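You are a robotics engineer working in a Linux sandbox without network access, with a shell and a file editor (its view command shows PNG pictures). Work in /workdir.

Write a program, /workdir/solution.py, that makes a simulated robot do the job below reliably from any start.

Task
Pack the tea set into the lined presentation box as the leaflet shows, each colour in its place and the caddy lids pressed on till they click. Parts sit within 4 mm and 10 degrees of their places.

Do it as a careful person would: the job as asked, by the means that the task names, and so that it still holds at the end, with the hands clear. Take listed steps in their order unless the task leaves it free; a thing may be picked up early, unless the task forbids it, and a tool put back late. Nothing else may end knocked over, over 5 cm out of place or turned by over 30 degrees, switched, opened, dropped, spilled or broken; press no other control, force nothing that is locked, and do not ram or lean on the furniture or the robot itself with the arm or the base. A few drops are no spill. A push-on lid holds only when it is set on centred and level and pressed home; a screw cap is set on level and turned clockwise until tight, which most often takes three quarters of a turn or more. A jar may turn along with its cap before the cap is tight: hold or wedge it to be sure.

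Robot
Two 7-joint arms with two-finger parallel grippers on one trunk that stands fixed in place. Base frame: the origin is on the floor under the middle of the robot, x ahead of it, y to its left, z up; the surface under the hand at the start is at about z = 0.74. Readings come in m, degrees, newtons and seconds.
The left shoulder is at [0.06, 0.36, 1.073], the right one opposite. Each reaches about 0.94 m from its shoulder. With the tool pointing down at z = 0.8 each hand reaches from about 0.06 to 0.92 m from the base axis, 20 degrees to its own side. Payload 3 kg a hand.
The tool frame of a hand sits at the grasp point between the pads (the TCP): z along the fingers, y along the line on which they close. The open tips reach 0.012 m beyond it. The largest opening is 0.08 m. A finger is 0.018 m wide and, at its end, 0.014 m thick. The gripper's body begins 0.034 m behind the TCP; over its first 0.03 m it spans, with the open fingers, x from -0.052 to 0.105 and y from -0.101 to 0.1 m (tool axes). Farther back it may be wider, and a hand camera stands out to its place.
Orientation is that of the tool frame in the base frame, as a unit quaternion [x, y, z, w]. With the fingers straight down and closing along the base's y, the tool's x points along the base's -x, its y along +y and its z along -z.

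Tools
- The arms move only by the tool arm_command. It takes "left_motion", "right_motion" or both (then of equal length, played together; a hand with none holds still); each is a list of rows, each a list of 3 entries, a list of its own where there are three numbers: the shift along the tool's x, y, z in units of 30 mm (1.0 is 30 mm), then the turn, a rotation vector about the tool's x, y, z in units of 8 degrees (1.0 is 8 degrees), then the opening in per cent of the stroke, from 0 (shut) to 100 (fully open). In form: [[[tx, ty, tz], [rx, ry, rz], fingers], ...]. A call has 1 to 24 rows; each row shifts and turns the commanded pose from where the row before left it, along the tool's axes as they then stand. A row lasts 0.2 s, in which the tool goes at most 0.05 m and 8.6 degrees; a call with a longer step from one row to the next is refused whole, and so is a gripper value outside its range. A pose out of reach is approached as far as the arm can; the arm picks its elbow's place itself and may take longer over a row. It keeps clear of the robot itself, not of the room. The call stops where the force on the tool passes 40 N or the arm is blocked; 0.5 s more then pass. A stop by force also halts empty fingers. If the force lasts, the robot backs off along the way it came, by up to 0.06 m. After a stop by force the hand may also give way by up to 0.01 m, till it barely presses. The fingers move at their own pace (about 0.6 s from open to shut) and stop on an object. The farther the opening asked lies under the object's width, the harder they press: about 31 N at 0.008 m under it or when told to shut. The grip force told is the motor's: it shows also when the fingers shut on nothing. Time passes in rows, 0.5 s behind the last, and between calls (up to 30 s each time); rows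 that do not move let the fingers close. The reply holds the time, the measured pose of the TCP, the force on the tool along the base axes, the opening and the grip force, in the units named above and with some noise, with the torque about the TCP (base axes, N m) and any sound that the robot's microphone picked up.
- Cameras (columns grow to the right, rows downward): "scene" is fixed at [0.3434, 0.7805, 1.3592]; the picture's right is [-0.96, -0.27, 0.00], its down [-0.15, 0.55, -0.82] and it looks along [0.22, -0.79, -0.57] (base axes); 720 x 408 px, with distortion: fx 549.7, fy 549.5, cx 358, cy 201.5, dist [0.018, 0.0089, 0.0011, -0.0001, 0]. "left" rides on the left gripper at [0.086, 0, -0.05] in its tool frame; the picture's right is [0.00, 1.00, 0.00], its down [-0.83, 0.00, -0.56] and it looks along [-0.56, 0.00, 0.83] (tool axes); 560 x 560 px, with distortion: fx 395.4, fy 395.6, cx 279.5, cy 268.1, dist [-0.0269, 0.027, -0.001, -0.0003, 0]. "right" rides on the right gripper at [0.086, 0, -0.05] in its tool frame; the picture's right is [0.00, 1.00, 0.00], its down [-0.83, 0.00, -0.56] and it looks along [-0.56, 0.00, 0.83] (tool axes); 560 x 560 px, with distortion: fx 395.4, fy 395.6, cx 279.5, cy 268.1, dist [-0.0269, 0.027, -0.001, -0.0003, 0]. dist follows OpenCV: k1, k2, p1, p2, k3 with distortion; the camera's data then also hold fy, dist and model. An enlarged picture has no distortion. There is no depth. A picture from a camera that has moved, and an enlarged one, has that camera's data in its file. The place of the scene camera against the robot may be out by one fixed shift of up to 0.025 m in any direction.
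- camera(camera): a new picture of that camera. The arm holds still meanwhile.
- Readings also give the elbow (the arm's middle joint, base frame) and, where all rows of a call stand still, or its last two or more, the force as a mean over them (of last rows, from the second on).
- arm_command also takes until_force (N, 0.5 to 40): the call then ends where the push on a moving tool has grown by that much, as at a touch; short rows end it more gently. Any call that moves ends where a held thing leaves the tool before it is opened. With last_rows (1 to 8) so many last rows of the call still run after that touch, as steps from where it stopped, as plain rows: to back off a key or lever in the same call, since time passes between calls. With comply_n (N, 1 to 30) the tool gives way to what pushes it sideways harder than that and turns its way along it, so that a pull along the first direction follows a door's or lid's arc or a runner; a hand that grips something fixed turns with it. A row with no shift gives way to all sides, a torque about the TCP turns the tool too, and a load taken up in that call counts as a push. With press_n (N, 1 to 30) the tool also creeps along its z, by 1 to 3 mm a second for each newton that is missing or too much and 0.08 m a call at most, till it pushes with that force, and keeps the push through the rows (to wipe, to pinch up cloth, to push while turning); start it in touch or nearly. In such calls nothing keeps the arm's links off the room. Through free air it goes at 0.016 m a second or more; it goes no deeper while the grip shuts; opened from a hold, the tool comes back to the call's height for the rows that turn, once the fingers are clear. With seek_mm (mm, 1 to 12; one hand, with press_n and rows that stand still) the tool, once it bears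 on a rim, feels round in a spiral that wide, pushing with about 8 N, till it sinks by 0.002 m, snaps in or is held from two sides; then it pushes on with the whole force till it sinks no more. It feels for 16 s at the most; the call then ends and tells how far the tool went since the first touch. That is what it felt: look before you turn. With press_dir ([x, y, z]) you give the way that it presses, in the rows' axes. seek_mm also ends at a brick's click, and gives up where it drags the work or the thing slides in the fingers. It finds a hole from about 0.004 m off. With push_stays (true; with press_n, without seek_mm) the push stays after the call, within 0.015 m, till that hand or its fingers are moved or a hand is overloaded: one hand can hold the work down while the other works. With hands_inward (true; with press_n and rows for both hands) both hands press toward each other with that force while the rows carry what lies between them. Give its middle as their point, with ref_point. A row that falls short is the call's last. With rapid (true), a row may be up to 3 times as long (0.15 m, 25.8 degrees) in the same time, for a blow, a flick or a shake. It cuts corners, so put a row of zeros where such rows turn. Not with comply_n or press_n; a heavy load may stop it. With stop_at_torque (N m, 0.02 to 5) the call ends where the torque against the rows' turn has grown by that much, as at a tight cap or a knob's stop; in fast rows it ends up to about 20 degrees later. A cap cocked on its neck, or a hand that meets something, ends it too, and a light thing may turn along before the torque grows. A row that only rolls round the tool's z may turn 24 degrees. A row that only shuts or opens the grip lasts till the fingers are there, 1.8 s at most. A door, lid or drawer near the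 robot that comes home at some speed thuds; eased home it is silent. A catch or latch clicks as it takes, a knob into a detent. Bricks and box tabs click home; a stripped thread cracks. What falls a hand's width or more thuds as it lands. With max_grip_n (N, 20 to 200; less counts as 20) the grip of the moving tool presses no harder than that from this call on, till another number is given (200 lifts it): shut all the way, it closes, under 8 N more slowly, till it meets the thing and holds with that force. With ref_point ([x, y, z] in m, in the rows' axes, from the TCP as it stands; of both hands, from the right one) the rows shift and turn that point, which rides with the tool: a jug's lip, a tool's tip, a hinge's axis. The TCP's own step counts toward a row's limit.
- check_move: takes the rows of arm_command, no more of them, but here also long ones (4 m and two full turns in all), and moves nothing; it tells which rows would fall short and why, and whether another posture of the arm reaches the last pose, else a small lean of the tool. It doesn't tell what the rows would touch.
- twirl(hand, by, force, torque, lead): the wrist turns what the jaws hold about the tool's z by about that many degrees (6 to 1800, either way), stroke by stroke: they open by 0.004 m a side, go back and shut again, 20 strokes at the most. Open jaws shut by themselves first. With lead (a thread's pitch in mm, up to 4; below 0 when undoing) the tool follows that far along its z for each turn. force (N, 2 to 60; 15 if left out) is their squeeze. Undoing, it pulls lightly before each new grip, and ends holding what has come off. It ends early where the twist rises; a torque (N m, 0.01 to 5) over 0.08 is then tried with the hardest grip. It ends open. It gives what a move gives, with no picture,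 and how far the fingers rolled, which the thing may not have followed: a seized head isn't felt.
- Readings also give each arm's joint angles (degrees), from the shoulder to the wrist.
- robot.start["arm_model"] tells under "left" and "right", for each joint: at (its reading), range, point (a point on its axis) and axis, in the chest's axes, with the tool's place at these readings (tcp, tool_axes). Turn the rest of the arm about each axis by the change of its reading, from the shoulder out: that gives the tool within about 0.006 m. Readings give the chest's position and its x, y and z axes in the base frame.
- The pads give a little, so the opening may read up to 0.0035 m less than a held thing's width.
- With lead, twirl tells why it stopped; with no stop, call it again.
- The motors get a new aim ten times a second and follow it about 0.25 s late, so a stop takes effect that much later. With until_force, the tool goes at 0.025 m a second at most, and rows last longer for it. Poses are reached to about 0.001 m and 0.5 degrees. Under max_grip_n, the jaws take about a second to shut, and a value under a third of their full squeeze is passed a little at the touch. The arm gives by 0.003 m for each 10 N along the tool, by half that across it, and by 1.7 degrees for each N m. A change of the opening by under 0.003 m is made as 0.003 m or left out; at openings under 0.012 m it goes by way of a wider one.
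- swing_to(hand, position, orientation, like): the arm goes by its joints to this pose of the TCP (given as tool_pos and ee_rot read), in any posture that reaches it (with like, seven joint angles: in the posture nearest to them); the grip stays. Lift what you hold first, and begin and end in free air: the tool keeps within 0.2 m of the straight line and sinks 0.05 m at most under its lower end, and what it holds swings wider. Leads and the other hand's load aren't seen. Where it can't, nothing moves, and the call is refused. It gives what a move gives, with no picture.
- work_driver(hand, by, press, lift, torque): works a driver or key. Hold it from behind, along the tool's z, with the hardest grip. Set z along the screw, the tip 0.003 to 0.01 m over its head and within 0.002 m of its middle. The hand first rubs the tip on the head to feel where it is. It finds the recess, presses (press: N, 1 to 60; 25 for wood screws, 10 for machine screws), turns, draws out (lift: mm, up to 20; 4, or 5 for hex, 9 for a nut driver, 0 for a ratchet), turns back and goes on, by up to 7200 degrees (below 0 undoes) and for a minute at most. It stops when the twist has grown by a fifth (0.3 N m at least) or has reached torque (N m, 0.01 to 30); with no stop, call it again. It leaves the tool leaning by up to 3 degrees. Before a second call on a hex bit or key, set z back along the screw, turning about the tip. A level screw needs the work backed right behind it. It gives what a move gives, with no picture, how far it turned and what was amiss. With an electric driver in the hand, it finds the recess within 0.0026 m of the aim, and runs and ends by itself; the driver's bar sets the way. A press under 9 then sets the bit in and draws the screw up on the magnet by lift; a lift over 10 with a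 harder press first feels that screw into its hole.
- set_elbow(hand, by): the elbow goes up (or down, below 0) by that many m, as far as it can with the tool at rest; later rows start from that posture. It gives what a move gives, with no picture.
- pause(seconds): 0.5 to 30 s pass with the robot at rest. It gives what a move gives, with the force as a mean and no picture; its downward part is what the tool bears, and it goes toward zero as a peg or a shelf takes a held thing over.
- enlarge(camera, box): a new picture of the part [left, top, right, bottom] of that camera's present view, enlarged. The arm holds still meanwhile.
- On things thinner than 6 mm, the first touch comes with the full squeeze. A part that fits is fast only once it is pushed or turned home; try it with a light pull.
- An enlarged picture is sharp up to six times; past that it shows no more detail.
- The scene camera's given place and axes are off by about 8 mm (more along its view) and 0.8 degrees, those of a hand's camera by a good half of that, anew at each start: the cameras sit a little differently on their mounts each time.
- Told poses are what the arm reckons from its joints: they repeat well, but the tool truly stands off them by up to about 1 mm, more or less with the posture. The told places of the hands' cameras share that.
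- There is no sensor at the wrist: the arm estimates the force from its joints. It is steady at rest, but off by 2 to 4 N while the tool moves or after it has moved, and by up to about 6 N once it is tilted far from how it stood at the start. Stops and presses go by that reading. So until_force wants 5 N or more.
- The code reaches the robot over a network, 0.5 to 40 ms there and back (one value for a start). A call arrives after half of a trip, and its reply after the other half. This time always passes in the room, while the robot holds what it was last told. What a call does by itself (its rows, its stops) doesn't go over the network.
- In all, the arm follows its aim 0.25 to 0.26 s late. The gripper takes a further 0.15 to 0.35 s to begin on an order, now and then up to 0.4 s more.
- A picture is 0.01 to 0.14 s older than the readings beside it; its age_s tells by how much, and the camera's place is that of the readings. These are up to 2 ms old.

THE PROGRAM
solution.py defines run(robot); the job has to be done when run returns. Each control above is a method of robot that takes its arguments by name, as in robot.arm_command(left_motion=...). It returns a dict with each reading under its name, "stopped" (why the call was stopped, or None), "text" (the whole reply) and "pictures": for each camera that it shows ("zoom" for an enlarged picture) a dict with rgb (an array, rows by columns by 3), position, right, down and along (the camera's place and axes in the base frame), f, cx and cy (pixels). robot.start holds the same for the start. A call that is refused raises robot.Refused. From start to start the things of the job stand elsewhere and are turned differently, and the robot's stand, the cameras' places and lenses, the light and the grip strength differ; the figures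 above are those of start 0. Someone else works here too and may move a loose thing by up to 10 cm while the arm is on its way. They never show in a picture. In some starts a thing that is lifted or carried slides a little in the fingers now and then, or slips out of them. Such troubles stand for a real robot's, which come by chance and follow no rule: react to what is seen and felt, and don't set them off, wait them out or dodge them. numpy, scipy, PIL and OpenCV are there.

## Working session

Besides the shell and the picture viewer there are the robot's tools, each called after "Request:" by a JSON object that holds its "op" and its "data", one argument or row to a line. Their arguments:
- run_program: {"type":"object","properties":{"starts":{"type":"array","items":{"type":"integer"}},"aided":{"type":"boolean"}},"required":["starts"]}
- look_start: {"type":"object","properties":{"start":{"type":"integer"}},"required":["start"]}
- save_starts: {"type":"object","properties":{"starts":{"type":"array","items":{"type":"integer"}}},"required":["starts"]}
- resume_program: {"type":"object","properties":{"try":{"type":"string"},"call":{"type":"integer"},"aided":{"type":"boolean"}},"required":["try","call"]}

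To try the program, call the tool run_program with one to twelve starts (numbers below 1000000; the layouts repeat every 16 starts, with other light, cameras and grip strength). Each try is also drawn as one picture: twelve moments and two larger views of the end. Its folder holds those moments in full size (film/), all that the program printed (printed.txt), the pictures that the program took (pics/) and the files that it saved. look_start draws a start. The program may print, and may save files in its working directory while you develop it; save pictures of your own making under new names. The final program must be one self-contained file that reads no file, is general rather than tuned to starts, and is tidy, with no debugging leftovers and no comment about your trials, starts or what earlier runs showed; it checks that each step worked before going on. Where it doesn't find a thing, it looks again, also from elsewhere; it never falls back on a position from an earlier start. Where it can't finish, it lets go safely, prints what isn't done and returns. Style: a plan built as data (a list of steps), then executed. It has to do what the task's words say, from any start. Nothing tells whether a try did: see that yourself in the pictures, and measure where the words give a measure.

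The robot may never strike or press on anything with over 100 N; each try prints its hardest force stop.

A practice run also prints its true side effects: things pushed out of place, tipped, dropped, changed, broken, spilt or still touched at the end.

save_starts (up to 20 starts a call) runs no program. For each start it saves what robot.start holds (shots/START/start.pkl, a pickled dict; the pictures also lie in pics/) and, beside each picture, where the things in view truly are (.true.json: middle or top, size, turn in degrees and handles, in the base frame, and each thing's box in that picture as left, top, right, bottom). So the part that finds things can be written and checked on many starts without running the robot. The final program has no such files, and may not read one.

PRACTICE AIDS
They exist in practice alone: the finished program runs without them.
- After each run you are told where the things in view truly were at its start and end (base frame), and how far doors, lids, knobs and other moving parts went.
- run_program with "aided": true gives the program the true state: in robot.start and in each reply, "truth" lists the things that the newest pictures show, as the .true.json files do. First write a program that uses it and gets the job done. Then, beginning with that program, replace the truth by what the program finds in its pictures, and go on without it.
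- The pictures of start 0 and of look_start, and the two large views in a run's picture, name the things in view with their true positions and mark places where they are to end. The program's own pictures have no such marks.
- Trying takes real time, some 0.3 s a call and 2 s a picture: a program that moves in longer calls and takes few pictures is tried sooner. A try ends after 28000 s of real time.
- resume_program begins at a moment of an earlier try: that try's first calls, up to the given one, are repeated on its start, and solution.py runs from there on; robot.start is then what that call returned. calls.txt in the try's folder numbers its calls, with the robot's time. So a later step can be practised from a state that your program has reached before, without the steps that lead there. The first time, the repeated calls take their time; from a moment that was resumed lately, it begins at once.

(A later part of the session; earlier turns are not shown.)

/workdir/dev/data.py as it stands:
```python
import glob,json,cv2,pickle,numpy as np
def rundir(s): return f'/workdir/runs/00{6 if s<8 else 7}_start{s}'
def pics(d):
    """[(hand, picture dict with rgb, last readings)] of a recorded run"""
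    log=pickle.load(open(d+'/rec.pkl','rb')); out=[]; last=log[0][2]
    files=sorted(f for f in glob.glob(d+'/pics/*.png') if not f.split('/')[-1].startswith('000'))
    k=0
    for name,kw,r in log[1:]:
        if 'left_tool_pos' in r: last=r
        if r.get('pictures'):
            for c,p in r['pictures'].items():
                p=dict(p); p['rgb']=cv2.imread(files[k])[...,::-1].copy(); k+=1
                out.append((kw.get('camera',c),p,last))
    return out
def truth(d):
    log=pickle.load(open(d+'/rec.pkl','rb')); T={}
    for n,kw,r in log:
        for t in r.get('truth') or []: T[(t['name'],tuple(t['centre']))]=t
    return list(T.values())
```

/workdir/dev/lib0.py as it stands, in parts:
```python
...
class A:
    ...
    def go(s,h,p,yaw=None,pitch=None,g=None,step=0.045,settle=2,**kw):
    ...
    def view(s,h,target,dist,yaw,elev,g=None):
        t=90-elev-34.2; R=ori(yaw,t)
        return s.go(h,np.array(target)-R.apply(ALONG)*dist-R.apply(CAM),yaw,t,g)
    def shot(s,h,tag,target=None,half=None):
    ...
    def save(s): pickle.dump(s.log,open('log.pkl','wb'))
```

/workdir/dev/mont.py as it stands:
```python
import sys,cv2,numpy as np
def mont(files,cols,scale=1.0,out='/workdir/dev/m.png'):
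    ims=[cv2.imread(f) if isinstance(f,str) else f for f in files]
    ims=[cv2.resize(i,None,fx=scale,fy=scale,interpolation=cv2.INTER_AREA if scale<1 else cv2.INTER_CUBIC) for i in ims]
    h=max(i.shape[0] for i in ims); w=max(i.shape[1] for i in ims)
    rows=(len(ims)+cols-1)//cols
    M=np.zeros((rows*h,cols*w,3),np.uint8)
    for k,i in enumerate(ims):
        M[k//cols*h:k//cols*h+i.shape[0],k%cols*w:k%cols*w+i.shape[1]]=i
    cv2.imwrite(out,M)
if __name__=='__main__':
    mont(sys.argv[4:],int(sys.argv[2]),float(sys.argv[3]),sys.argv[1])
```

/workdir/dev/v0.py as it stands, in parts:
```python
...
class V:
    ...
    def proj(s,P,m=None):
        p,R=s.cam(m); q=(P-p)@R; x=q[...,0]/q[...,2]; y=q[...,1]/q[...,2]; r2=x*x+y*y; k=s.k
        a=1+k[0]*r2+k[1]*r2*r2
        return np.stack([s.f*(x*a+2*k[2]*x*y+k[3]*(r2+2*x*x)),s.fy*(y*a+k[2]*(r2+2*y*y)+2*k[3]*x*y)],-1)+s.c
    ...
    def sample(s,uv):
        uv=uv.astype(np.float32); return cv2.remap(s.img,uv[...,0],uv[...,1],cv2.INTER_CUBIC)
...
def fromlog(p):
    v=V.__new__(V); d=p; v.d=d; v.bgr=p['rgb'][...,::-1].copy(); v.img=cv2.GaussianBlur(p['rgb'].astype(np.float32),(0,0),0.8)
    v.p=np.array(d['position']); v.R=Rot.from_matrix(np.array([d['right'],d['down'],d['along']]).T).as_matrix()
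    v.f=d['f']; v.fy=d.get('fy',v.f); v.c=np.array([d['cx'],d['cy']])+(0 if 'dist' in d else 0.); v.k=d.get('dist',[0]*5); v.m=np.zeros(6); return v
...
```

View /workdir/dev/a.png

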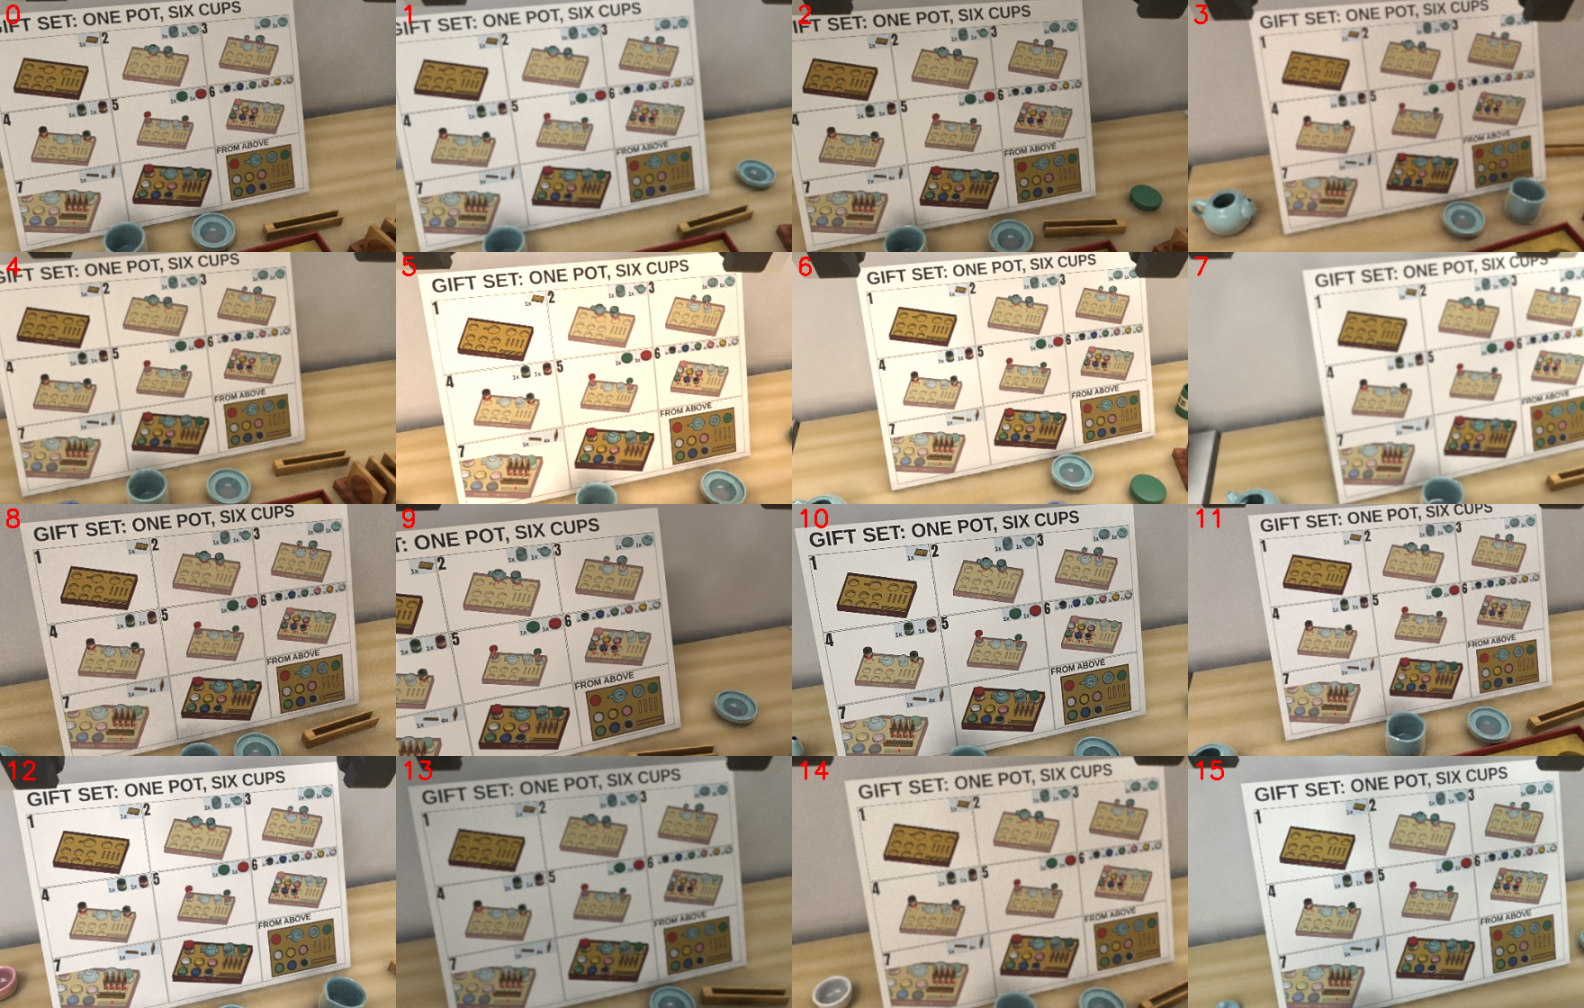

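```bash
cd /workdir/dev; cat > mosaic.py <<'E'
from data import *
from v0 import *
from mont import mont
def mosaic(s,res=0.002,z=0.752):
    xs=np.arange(1.02,0.28,-res); ys=np.arange(0.50,-0.58,-res)
    P=np.stack(np.broadcast_arrays(xs[:,None],ys[None,:],z),-1)
    best=np.full(P.shape[:2],9.); out=np.zeros(P.shape,np.float32)
    for h,p,_ in [q for i,q in enumerate(pics(rundir(s))) if 1<=i<=6 or 11<=i<=16]:
        v=fromlog(p); uv=v.proj(P); c=np.linalg.norm(P[...,:2]-v.p[:2],axis=2)/(v.p[2]-z)
        ok=(uv>2).all(2)&(uv<557).all(2)&((uv[...,1]<395)|(abs(uv[...,0]-280)<125))&((P-v.p)@v.R[:,2]>0.1)
        m=ok&(c<best); best[m]=c[m]; out[m]=v.sample(uv)[m]
    im=np.clip(out,0,255).astype(np.uint8)[...,::-1].copy(); cv2.putText(im,str(s),(5,25),0,0.9,(0,0,255),2)
    for sg in(1,-1):
        for r in(0.79,0.88): cv2.circle(im,(int((0.5-sg*.36)/res),int((1.02-.06)/res)),int(r/res),(255,0,0) if sg>0 else (0,0,255),1)
    return im
if __name__=='__main__':
    mont([mosaic(s) for s in range(9)],3,1,'a.png'); mont([mosaic(s) for s in range(9,16)],3,1,'b.png')
E
python3 mosaic.py
```

```text
(no output)
```

View /workdir/dev/a.png

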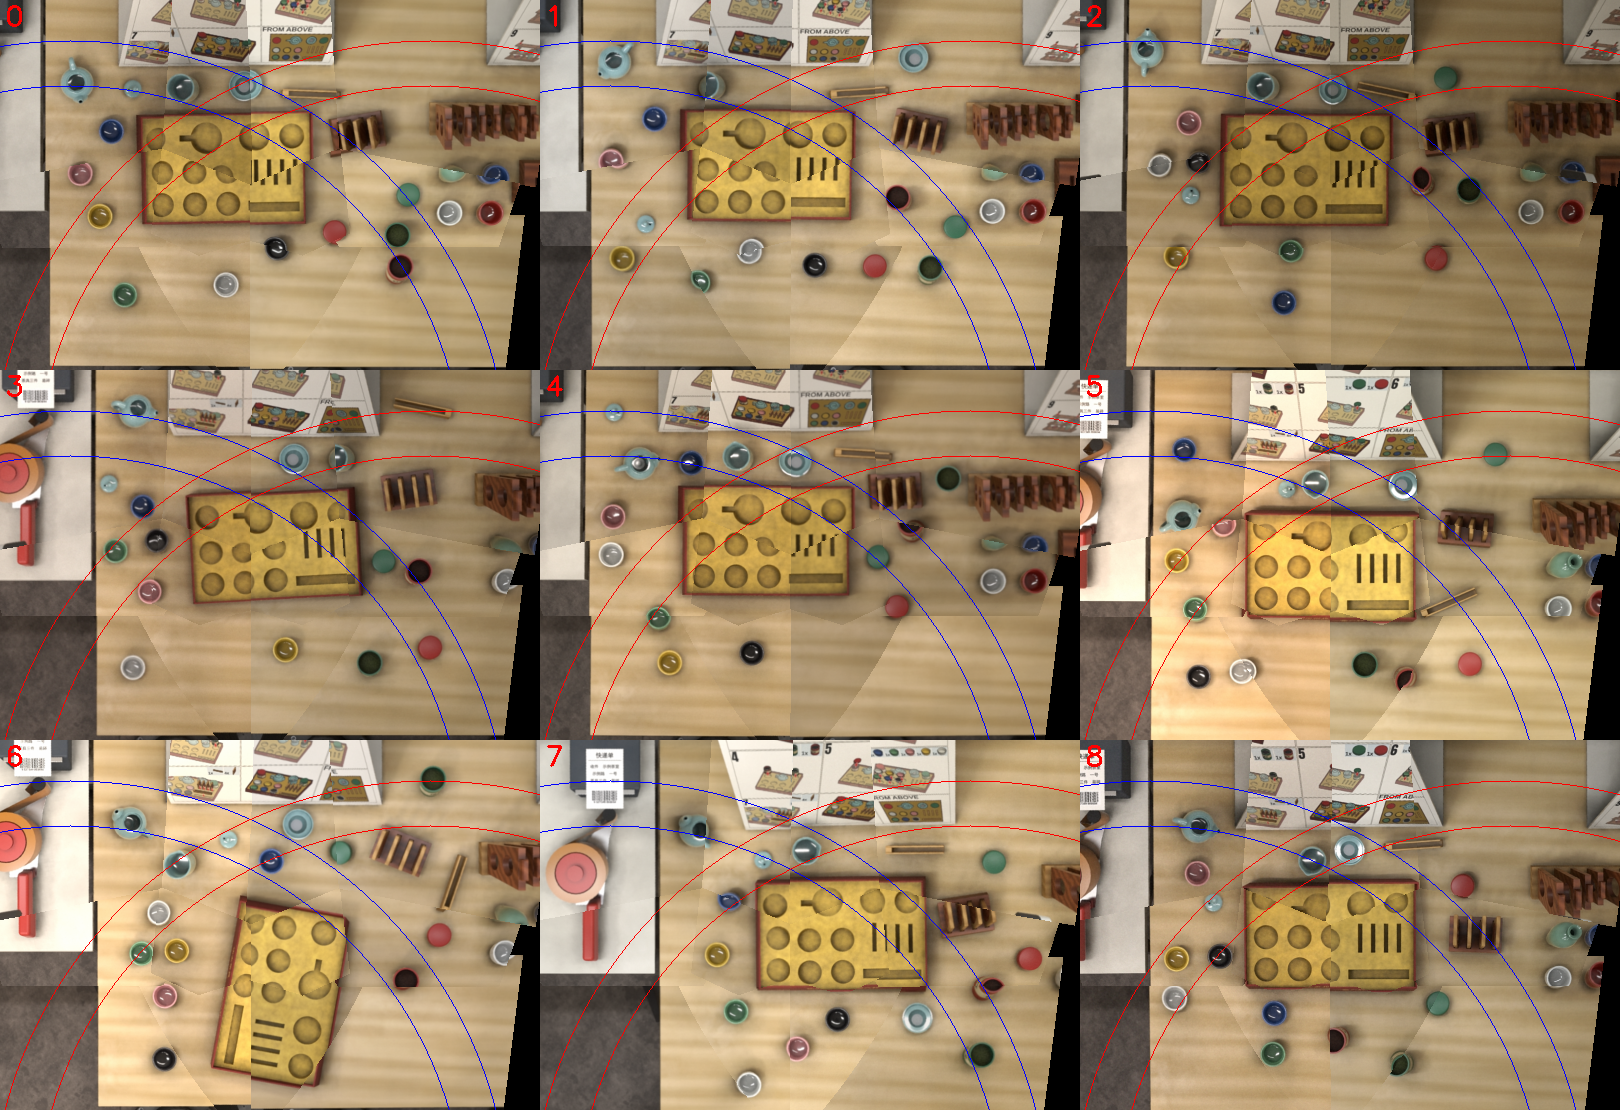

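View /workdir/dev/b.png

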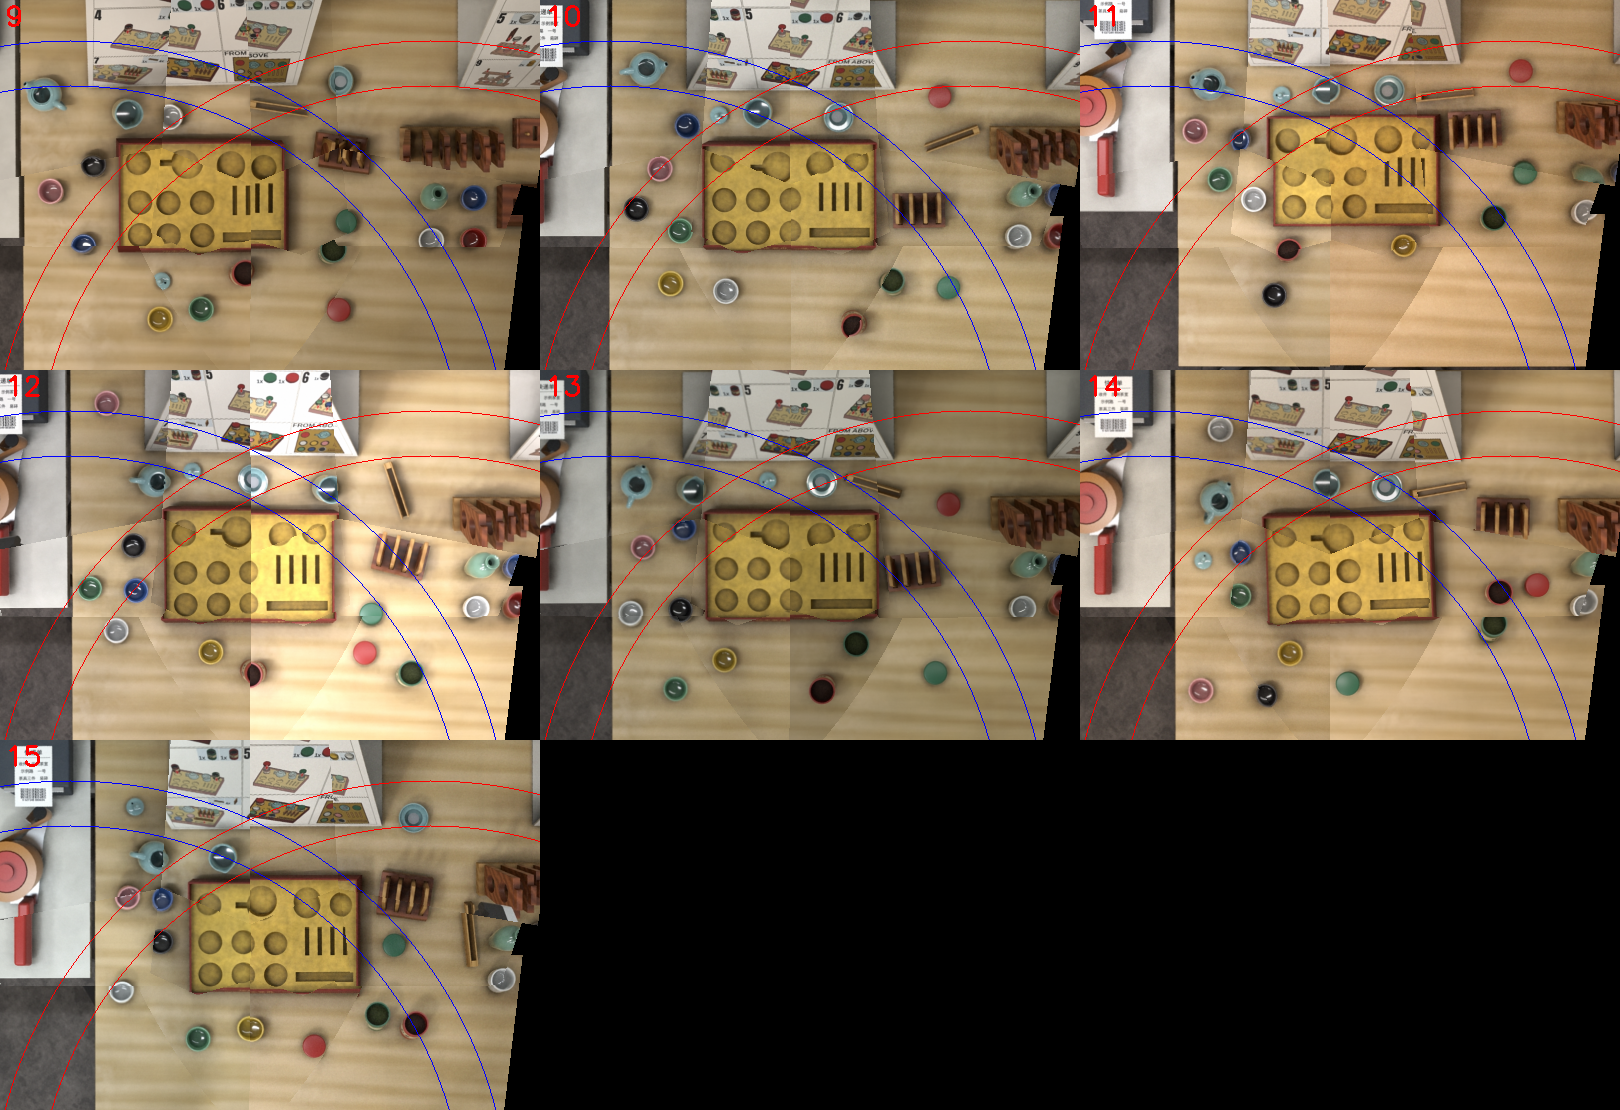

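```bash
cd /workdir
cat dev/lib0.py > solution.py; cat >> solution.py <<'E'
def run(robot):
    a=A(robot)
    a.go('right',[0.45,-0.42,1.08],0,0)
    a.go('left',[0.55,0.05,1.10],0,0)
    a.view('right',[0.53,0.05,1.17],0.42,90,0); a.shot('right','hand'); a.shot('right','hand',[0.51,0.05,1.15],0.085)
    a.go('left',[0.55,0.05,1.10],-90,0); a.shot('right','hand'); a.shot('right','hand',[0.55,0.05,1.13],0.11)
    a.go('right',[0.45,-0.45,1.08],0,0)
    print(robot.set_elbow(hand='right',by=0.3)['right_joint angles'])
    a.last=robot.pause(seconds=0.5)
    a.go('right',[0.70,-0.36,0.95],180,0)
    for tilt in (0,-20,-45):
        a.go('right',[0.80,-0.36,0.95],180,tilt)
        top={0:0.8595,-20:0.915,-45:0.950}[tilt]
        a.go('right',[top-0.03,-0.36,0.87])
        a.go('right',[top-0.03,-0.36,0.80])
        for d in (0.015,0.008,0.004,0.0,-0.004,-0.012):
            a.go('right',[top-d,-0.36,0.80])
        print(a.last['text'][-400:])
        a.go('right',[top-0.03,-0.36,0.87])
    a.save()
E
```

```text
(no output)
```

Request:
{"op": "run_program", "data": {
  "starts": [7],
  "aided": true
}}

```text
start 7: the program ran to its end; ended at 56 s after 43 calls; force stops 14, the hardest at 62 N; side effects: gs leaflet is still touched; picture: runs/008_start7/film.png
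truly, at the start (base frame, m): lined presentation box middle [0.632, -0.1, 0.759], turned -90.0 degrees; tasting cup middle [0.333, 0.086, 0.754], turned 46.0 degrees; tasting cup middle [0.586, 0.146, 0.754], turned -45.0 degrees; tasting cup middle [0.404, -0.011, 0.754], turned 11.0 degrees; tasting cup middle [0.475, 0.111, 0.754], turned 180.0 degrees; tasting cup middle [0.696, 0.122, 0.754], turned 116.0 degrees; tasting cup middle [0.46, -0.09, 0.754], turned -24.0 degrees; little teapot middle [0.837, 0.189, 0.765], turned 51.0 degrees; little teapot lid middle [0.782, 0.056, 0.754], turned -159.0 degrees; sharing pitcher middle [0.797, -0.03, 0.764], turned -73.0 degrees; tea strainer middle [0.465, -0.251, 0.75], turned 18.0 degrees; sample caddy middle [0.526, -0.386, 0.765], turned 170.0 degrees; sample caddy middle [0.391, -0.366, 0.765], turned -73.0 degrees; cup coaster middle [0.663, -0.31, 0.772], turned -81.0 degrees; cup coaster middle [0.667, -0.334, 0.772], turned -81.0 degrees; cup coaster middle [0.671, -0.359, 0.772], turned -81.0 degrees
truly, at the end (base frame, m): lined presentation box middle [0.632, -0.1, 0.759], turned -90.0 degrees; tasting cup middle [0.333, 0.086, 0.754], turned 46.0 degrees; tasting cup middle [0.586, 0.146, 0.754], turned -45.0 degrees; tasting cup middle [0.404, -0.011, 0.754], turned 11.0 degrees; tasting cup middle [0.475, 0.111, 0.754], turned 180.0 degrees; tasting cup middle [0.696, 0.122, 0.754], turned 116.0 degrees; tasting cup middle [0.46, -0.09, 0.754], turned -24.0 degrees; little teapot middle [0.837, 0.189, 0.765], turned 51.0 degrees; little teapot lid middle [0.782, 0.056, 0.754], turned -159.0 degrees; sharing pitcher middle [0.797, -0.03, 0.764], turned -73.0 degrees; tea strainer middle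 [0.465, -0.251, 0.75], turned 18.0 degrees; sample caddy middle [0.526, -0.386, 0.765], turned 170.0 degrees; sample caddy middle [0.391, -0.366, 0.765], turned -73.0 degrees; cup coaster middle [0.663, -0.31, 0.772], turned -81.0 degrees; cup coaster middle [0.667, -0.334, 0.772], turned -81.0 degrees; cup coaster middle [0.671, -0.359, 0.772], turned -81.0 degrees
8 ] err [-0.6  0.9 70.6] 2.36 stopped in row 2 (right hand): the force on the tool passed its limit at 40 N (the readings are from after the stop); the commanded pose is now the measured one 49.6 [-2.5, 60.6, 3.2, 73.7, -3.0, -1.2, -179.6] [-6.9, 0.3, 3.1]
right -> [ 0.935 -0.36   0.8  ] err [-11.2   0.8  73.6] 3.31 stopped in row 2 (right hand): the force on the tool passed its limit at 45 N (the readings are from after the stop); the commanded pose is now the measured one 50.5 [-3.6, 61.4, 4.7, 72.3, -4.0, -1.2, -179.7] [-7.3, 0.8, 4.3]
right -> [ 0.942 -0.36   0.8  ] err [-12.6   0.9  77.2] 3.75 stopped in row 2 (right hand): the force on the tool passed its limit at 42 N (the readings are from after the stop); the commanded pose is now the measured one 51.4 [-4.0, 62.3, 5.3, 70.4, -4.8, -0.6, -179.4] [-6.3, 1.3, 5.0]
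right -> [ 0.946 -0.36   0.8  ] err [-11.4   0.2  80.5] 4.4 stopped in row 2 (right hand): the force on the tool passed its limit at 43 N (the readings are from after the stop); the commanded pose is now the measured one 52.3 [-5.0, 63.2, 6.8, 68.5, -5.8, 0.1, -179.8] [-6.7, 0.4, 5.7]
right -> [ 0.95 -0.36  0.8 ] err [-10.8   1.1  83.1] 4.62 stopped in row 2 (right hand): the force on the tool passed its limit at 42 N (the readings are from after the stop); the commanded pose is now the measured one 53.2 [-4.6, 64.0, 6.4, 66.7, -6.2, 0.8, -178.7] [-5.8, 1.3, 4.4]
right -> [ 0.954 -0.36   0.8  ] err [-14.2   1.   82.7] 4.99 stopped in row 2 (right hand): the force on the tool passed its limit at 40 N (the readings are from after the stop); the commanded pose is now the measured one 54.0 [-5.9, 64.3, 8.3, 66.3, -7.1, 1.1, -180.1] [-8.8, 0.2, 4.2]
right -> [ 0.962 -0.36   0.8  ] err [-22.    1.1  82.7] 5.13 stopped in row 2 (right hand): the force on the tool passed its limit at 48 N (the readings are from after the stop); the commanded pose is now the measured one 54.9 [-6.1, 64.3, 8.6, 66.3, -7.6, 1.2, -180.2] [-7.0, 1.1, 1.9]
, 1.1369]
right joints allow a turn about the tool's z of: [340.0, -60.0]
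chest position: [-0.0001, -0.0002, 1.0728]
chest axes: [[1.0, 0.0001, 0.0001], [-0.0001, 1.0, 0.0002], [-0.0001, -0.0002, 1.0]]
stops so far: 14, the hardest at 62 N
stopped in row 2 (right hand): the force on the tool passed its limit at 48 N (the readings are from after the stop); the commanded pose is now the measured one
right -> [ 0.92 -0.36  0.87] err [0.5 1.5 3.9] 0.12 None 56.0 [-1.4, 60.2, 1.2, 72.7, -6.9, 2.2, -174.2] [-9.7, 1.1, 7.3]
```

```bash
cd /workdir; ls -la . dev runs; cat dev/lib0.py; cat dev/rec.py; cat dev/v0.py
```

```text
.:
total 36
drwxr-xr-x  7 agent agent 4096 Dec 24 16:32 .
drwxr-xr-x 22 root  root  4096 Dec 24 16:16 ..
drwxr-xr-x  2 agent agent 4096 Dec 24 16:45 dev
drwxr-xr-x  2 agent agent 4096 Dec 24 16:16 pics
drwxr-xr-x 23 agent agent 4096 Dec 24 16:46 runs
drwxr-xr-x 18 agent agent 4096 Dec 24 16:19 shots
-rw-r--r--  1 agent agent 3526 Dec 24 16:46 solution.py
drwxr-xr-x  3 agent agent 4096 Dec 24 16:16 start0

dev:
total 6960
drwxr-xr-x 2 agent agent    4096 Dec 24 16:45 .
drwxr-xr-x 7 agent agent    4096 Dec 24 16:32 ..
-rw-r--r-- 1 agent agent 2655038 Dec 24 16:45 a.png
-rw-r--r-- 1 agent agent 2125645 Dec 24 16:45 b.png
-rw-r--r-- 1 agent agent     632 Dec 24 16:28 box0.npy
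-rw-r--r-- 1 agent agent    1780 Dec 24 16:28 box0.py
-rw-r--r-- 1 agent agent    1104 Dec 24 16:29 box1.npy
-rw-r--r-- 1 agent agent    1637 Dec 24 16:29 box1.py
-rw-r--r-- 1 agent agent 2279294 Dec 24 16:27 c.png
-rw-r--r-- 1 agent agent    1388 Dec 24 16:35 cal1.py
-rw-r--r-- 1 agent agent    1275 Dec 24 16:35 cal6.pkl
-rw-r--r-- 1 agent agent     859 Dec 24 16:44 data.py
-rw-r--r-- 1 agent agent    2591 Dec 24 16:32 lib0.py
-rw-r--r-- 1 agent agent     638 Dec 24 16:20 mont.py
-rw-r--r-- 1 agent agent    1034 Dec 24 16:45 mosaic.py
-rw-r--r-- 1 agent agent    1660 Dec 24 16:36 prof.py
-rw-r--r-- 1 agent agent     868 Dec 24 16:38 rec.py
-rw-r--r-- 1 agent agent    3434 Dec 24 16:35 v0.py

runs:
total 92
drwxr-xr-x 23 agent agent 4096 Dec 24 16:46 .
drwxr-xr-x  7 agent agent 4096 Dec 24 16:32 ..
drwxr-xr-x  4 agent agent 4096 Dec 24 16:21 002_start0
drwxr-xr-x  4 agent agent 4096 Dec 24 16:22 003_start0
drwxr-xr-x  4 agent agent 4096 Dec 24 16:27 004_start0
drwxr-xr-x  4 agent agent 4096 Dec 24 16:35 005_start6
drwxr-xr-x  4 agent agent 4096 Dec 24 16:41 006_start0
drwxr-xr-x  4 agent agent 4096 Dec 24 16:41 006_start1
drwxr-xr-x  4 agent agent 4096 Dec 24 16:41 006_start2
drwxr-xr-x  4 agent agent 4096 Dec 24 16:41 006_start3
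drwxr-xr-x  4 agent agent 4096 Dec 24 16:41 006_start4
drwxr-xr-x  4 agent agent 4096 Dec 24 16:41 006_start5
drwxr-xr-x  4 agent agent 4096 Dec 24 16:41 006_start6
drwxr-xr-x  4 agent agent 4096 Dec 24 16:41 006_start7
drwxr-xr-x  4 agent agent 4096 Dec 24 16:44 007_start10
drwxr-xr-x  4 agent agent 4096 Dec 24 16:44 007_start11
drwxr-xr-x  4 agent agent 4096 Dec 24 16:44 007_start12
drwxr-xr-x  4 agent agent 4096 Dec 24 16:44 007_start13
drwxr-xr-x  4 agent agent 4096 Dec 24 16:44 007_start14
drwxr-xr-x  4 agent agent 4096 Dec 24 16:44 007_start15
drwxr-xr-x  4 agent agent 4096 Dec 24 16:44 007_start8
drwxr-xr-x  4 agent agent 4096 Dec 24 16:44 007_start9
drwxr-xr-x  4 agent agent 4096 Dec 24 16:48 008_start7
import numpy as np, cv2, pickle
from scipy.spatial.transform import Rotation as Rot
DOWN=Rot.from_quat([0,1,0,0])
CAM=np.array([0.086,0,-0.05]); ALONG=np.array([-0.5624,0,0.8269])
def ori(yaw=0,pitch=0):
    return Rot.from_euler('z',yaw,degrees=True)*Rot.from_euler('y',-pitch,degrees=True)*DOWN
class A:
    def __init__(s,robot):
        s.r=robot; s.last=robot.start; s.yp={'left':(0,0),'right':(0,0)}; s.log=[]; s.g={'left':100,'right':100}
    def pose(s,h): return np.array(s.last[h+'_tool_pos']),Rot.from_quat(s.last[h+'_ee_rot'])
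    def go(s,h,p,yaw=None,pitch=None,g=None,step=0.045,settle=2,**kw):
        p0,R0=s.pose(h); p=np.array(p,float); y0,t0=s.yp[h]
        yaw=y0 if yaw is None else yaw; pitch=t0 if pitch is None else pitch
        g=s.g[h] if g is None else g; s.g[h]=g
        n=max(1,int(np.ceil(max(np.linalg.norm(p-p0)/step,np.hypot(yaw-y0,pitch-t0)/7.5))))
        rows=[]; Ri=R0
        for i in range(1,n+1):
            Rn=ori(y0+(yaw-y0)*i/n,t0+(pitch-t0)*i/n)
            rows.append([list(map(float,Ri.inv().apply((p-p0)/n)/0.03)),list(map(float,np.degrees((Ri.inv()*Rn).as_rotvec())/8)),g]); Ri=Rn
        rows+=[[[0,0,0],[0,0,0],g]]*settle
        for i in range(0,len(rows),24):
            s.last=s.r.arm_command(**{h+'_motion':rows[i:i+24]},**kw)
            if s.last['stopped']: break
        s.yp[h]=(yaw,pitch)
        q,R=s.pose(h)
        print(h,'->',np.round(p,4),'err',np.round((q-p)*1e3,1),round(np.degrees((R.inv()*ori(yaw,pitch)).magnitude()),2),s.last['stopped'],s.last['t'],s.last[h+'_joint angles'],s.last[h+'_ft_force'])
        return s.last
    def grip(s,h,g,**kw):
        s.g[h]=g; s.last=s.r.arm_command(**{h+'_motion':[[[0,0,0],[0,0,0],g]]},**kw)
        print('grip',g,s.last[h+'_grip_width'],s.last[h+'_grip_force'],s.last['stopped'],s.last['t'])
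    def view(s,h,target,dist,yaw,elev,g=None):
        t=90-elev-34.2; R=ori(yaw,t)
        return s.go(h,np.array(target)-R.apply(ALONG)*dist-R.apply(CAM),yaw,t,g)
    def shot(s,h,tag,target=None,half=None):
        if target is None: r=s.r.camera(camera=h)
        else:
            p,R=s.pose(h); q=R.inv().apply(np.array(target)-p)-CAM
            z=q@ALONG; x=q[1]; y=q@np.array([-0.8269,0,-0.5624])
            u=279.5+395.4*x/z; v=268.1+395.4*y/z; w=395.4*half/z
            box=[int(u-w),int(v-w),int(u+w),int(v+w)]
            if min(box)<0 or max(box)>559: print('skip',tag); return
            r=s.r.enlarge(camera=h,box=box)
        s.log.append((tag,h,list(r['pictures'].values())[0],s.last,r.get('truth')))
    def save(s): pickle.dump(s.log,open('log.pkl','wb'))

class Recorder:
    """dev only: keeps every call and reply for offline study"""
    def __init__(s, robot):
        s._r = robot; s.start = robot.start; s.Refused = robot.Refused; s._log = [('start', {}, s._slim(robot.start))]
    def _slim(s, r):
        r = dict(r)
        if r.get('pictures'): r['pictures'] = {c: {k: v for k, v in p.items() if k != 'rgb'} for c, p in r['pictures'].items()}
        return r
    def __getattr__(s, name):
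        def f(**kw):
            try: r = getattr(s._r, name)(**kw)
            except s.Refused as e:
                s._log.append((name, kw, {'refused': str(e)})); raise
            s._log.append((name, kw, s._slim(r))); return r
        return f
    def dump(s):
        import pickle; pickle.dump(s._log, open('rec.pkl', 'wb'))
_run = run
def run(robot):
    r = Recorder(robot)
    try: _run(r)
    finally: r.dump()
import numpy as np, cv2, json, glob
from scipy.spatial.transform import Rotation as Rot
from scipy.optimize import least_squares
class V:
    def __init__(s,f):
        s.name=f; d=json.load(open(f[:-4]+'.json')); s.d=d
        s.bgr=cv2.imread(f); s.img=cv2.GaussianBlur(s.bgr[...,::-1].astype(np.float32),(0,0),0.8)
        s.p=np.array(d['position']); s.R=Rot.from_matrix(np.array([d['right'],d['down'],d['along']]).T).as_matrix()
        s.f=d['f']; s.fy=d.get('fy',s.f); s.c=np.array([d['cx'],d['cy']]); s.k=d.get('dist',[0]*5)
        s.m=np.zeros(6)
    def cam(s,m=None):
        m=s.m if m is None else m
        return s.p+s.R@m[:3], s.R@Rot.from_rotvec(m[3:6]).as_matrix()
    def proj(s,P,m=None):
        p,R=s.cam(m); q=(P-p)@R; x=q[...,0]/q[...,2]; y=q[...,1]/q[...,2]; r2=x*x+y*y; k=s.k
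        a=1+k[0]*r2+k[1]*r2*r2
        return np.stack([s.f*(x*a+2*k[2]*x*y+k[3]*(r2+2*x*x)),s.fy*(y*a+k[2]*(r2+2*y*y)+2*k[3]*x*y)],-1)+s.c
    def ray(s,uv):
        K=np.array([[s.f,0,s.c[0]],[0,s.fy,s.c[1]],[0,0,1]])
        n=cv2.undistortPoints(np.array(uv,float).reshape(-1,1,2),K,np.array(s.k,float)).reshape(-1,2)
        p,R=s.cam(); return p,np.c_[n,np.ones(len(n))]@R.T
    def hit(s,uv,z):
        p,d=s.ray(uv); return p+d*((z-p[2])/d[:,2])[:,None]
    def sample(s,uv):
        uv=uv.astype(np.float32); return cv2.remap(s.img,uv[...,0],uv[...,1],cv2.INTER_CUBIC)
def circ(cx,cy,r,z,n=36):
    a=np.arange(n)*2*np.pi/n; N=np.c_[np.cos(a),np.sin(a),0*a]
    return np.array([cx,cy,z])+r*N,N
def seg(a,b,n,nrm):
    t=np.linspace(0.1,0.9,n)[:,None]; return np.array(a)*(1-t)+np.array(b)*t,np.tile(nrm,(n,1)).astype(float)
def rect(cx,cy,w,h,z,nw,nh):
    w/=2;h/=2
    L=[seg([cx-w,cy-h,z],[cx+w,cy-h,z],nw,[0,-1,0]),seg([cx-w,cy+h,z],[cx+w,cy+h,z],nw,[0,1,0]),seg([cx-w,cy-h,z],[cx-w,cy+h,z],nh,[-1,0,0]),seg([cx+w,cy-h,z],[cx+w,cy+h,z],nh,[1,0,0])]
    return np.vstack([l[0] for l in L]),np.vstack([l[1] for l in L])
def find(v,P,N,w,sign=1):
    uv=v.proj(P); T=np.cross([0,0,1],N); t=v.proj(P+T*1e-4)-uv; n=np.c_[t[:,1],-t[:,0]]; n/=np.linalg.norm(n,axis=1)[:,None]
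    n*=np.sign(((v.proj(P+N*1e-4)-uv)*n).sum(1))[:,None]
    s=np.arange(-w-1,w+1.01,0.25); S=v.sample(uv[:,None]+n[:,None]*s[None,:,None])
    d=(S[:,4:]-S[:,:-4]); g=d.mean(2)*sign if sign else np.linalg.norm(d,axis=2)/1.7; s=s[2:-2]
    i=g[:,1:-1].argmax(1)+1; k=np.arange(len(P)); a,b,c=g[k,i-1],g[k,i],g[k,i+1]
    o=s[i]+0.25*np.clip(0.5*(a-c)/np.minimum(a-2*b+c,-1e-6),-1,1)
    ok=(uv>8).all(1)&(uv<551).all(1)&(b>3)&(abs(o)<w)
    return uv+n*o[:,None],n,ok
def fromlog(p):
    v=V.__new__(V); d=p; v.d=d; v.bgr=p['rgb'][...,::-1].copy(); v.img=cv2.GaussianBlur(p['rgb'].astype(np.float32),(0,0),0.8)
    v.p=np.array(d['position']); v.R=Rot.from_matrix(np.array([d['right'],d['down'],d['along']]).T).as_matrix()
    v.f=d['f']; v.fy=d.get('fy',v.f); v.c=np.array([d['cx'],d['cy']])+(0 if 'dist' in d else 0.); v.k=d.get('dist',[0]*5); v.m=np.zeros(6); return v
CIRC=np.array([[-131,64,23.9],[-28,64,30.4],[62,64,26.9],[131,64,23.9]]+[[x,y,23.1] for y in(-12,-74) for x in(-128,-64,0)])/1e3
RECT=np.array([[x,-8,8.45,55.9] for x in (62,87,112,137)]+[[98,-78,118,18.9]])/1e3
def boxmodel(x,y,yaw,z):
    L=[circ(*c,z) for c in CIRC]+[rect(*r,z,3 if r[2]<.05 else 16,8 if r[2]<.05 else 4) for r in RECT]
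    P=np.vstack([l[0] for l in L]);N=np.vstack([l[1] for l in L])
    R=Rot.from_euler('z',yaw).as_matrix(); return P@R.T+[x,y,0],N@R.T
```

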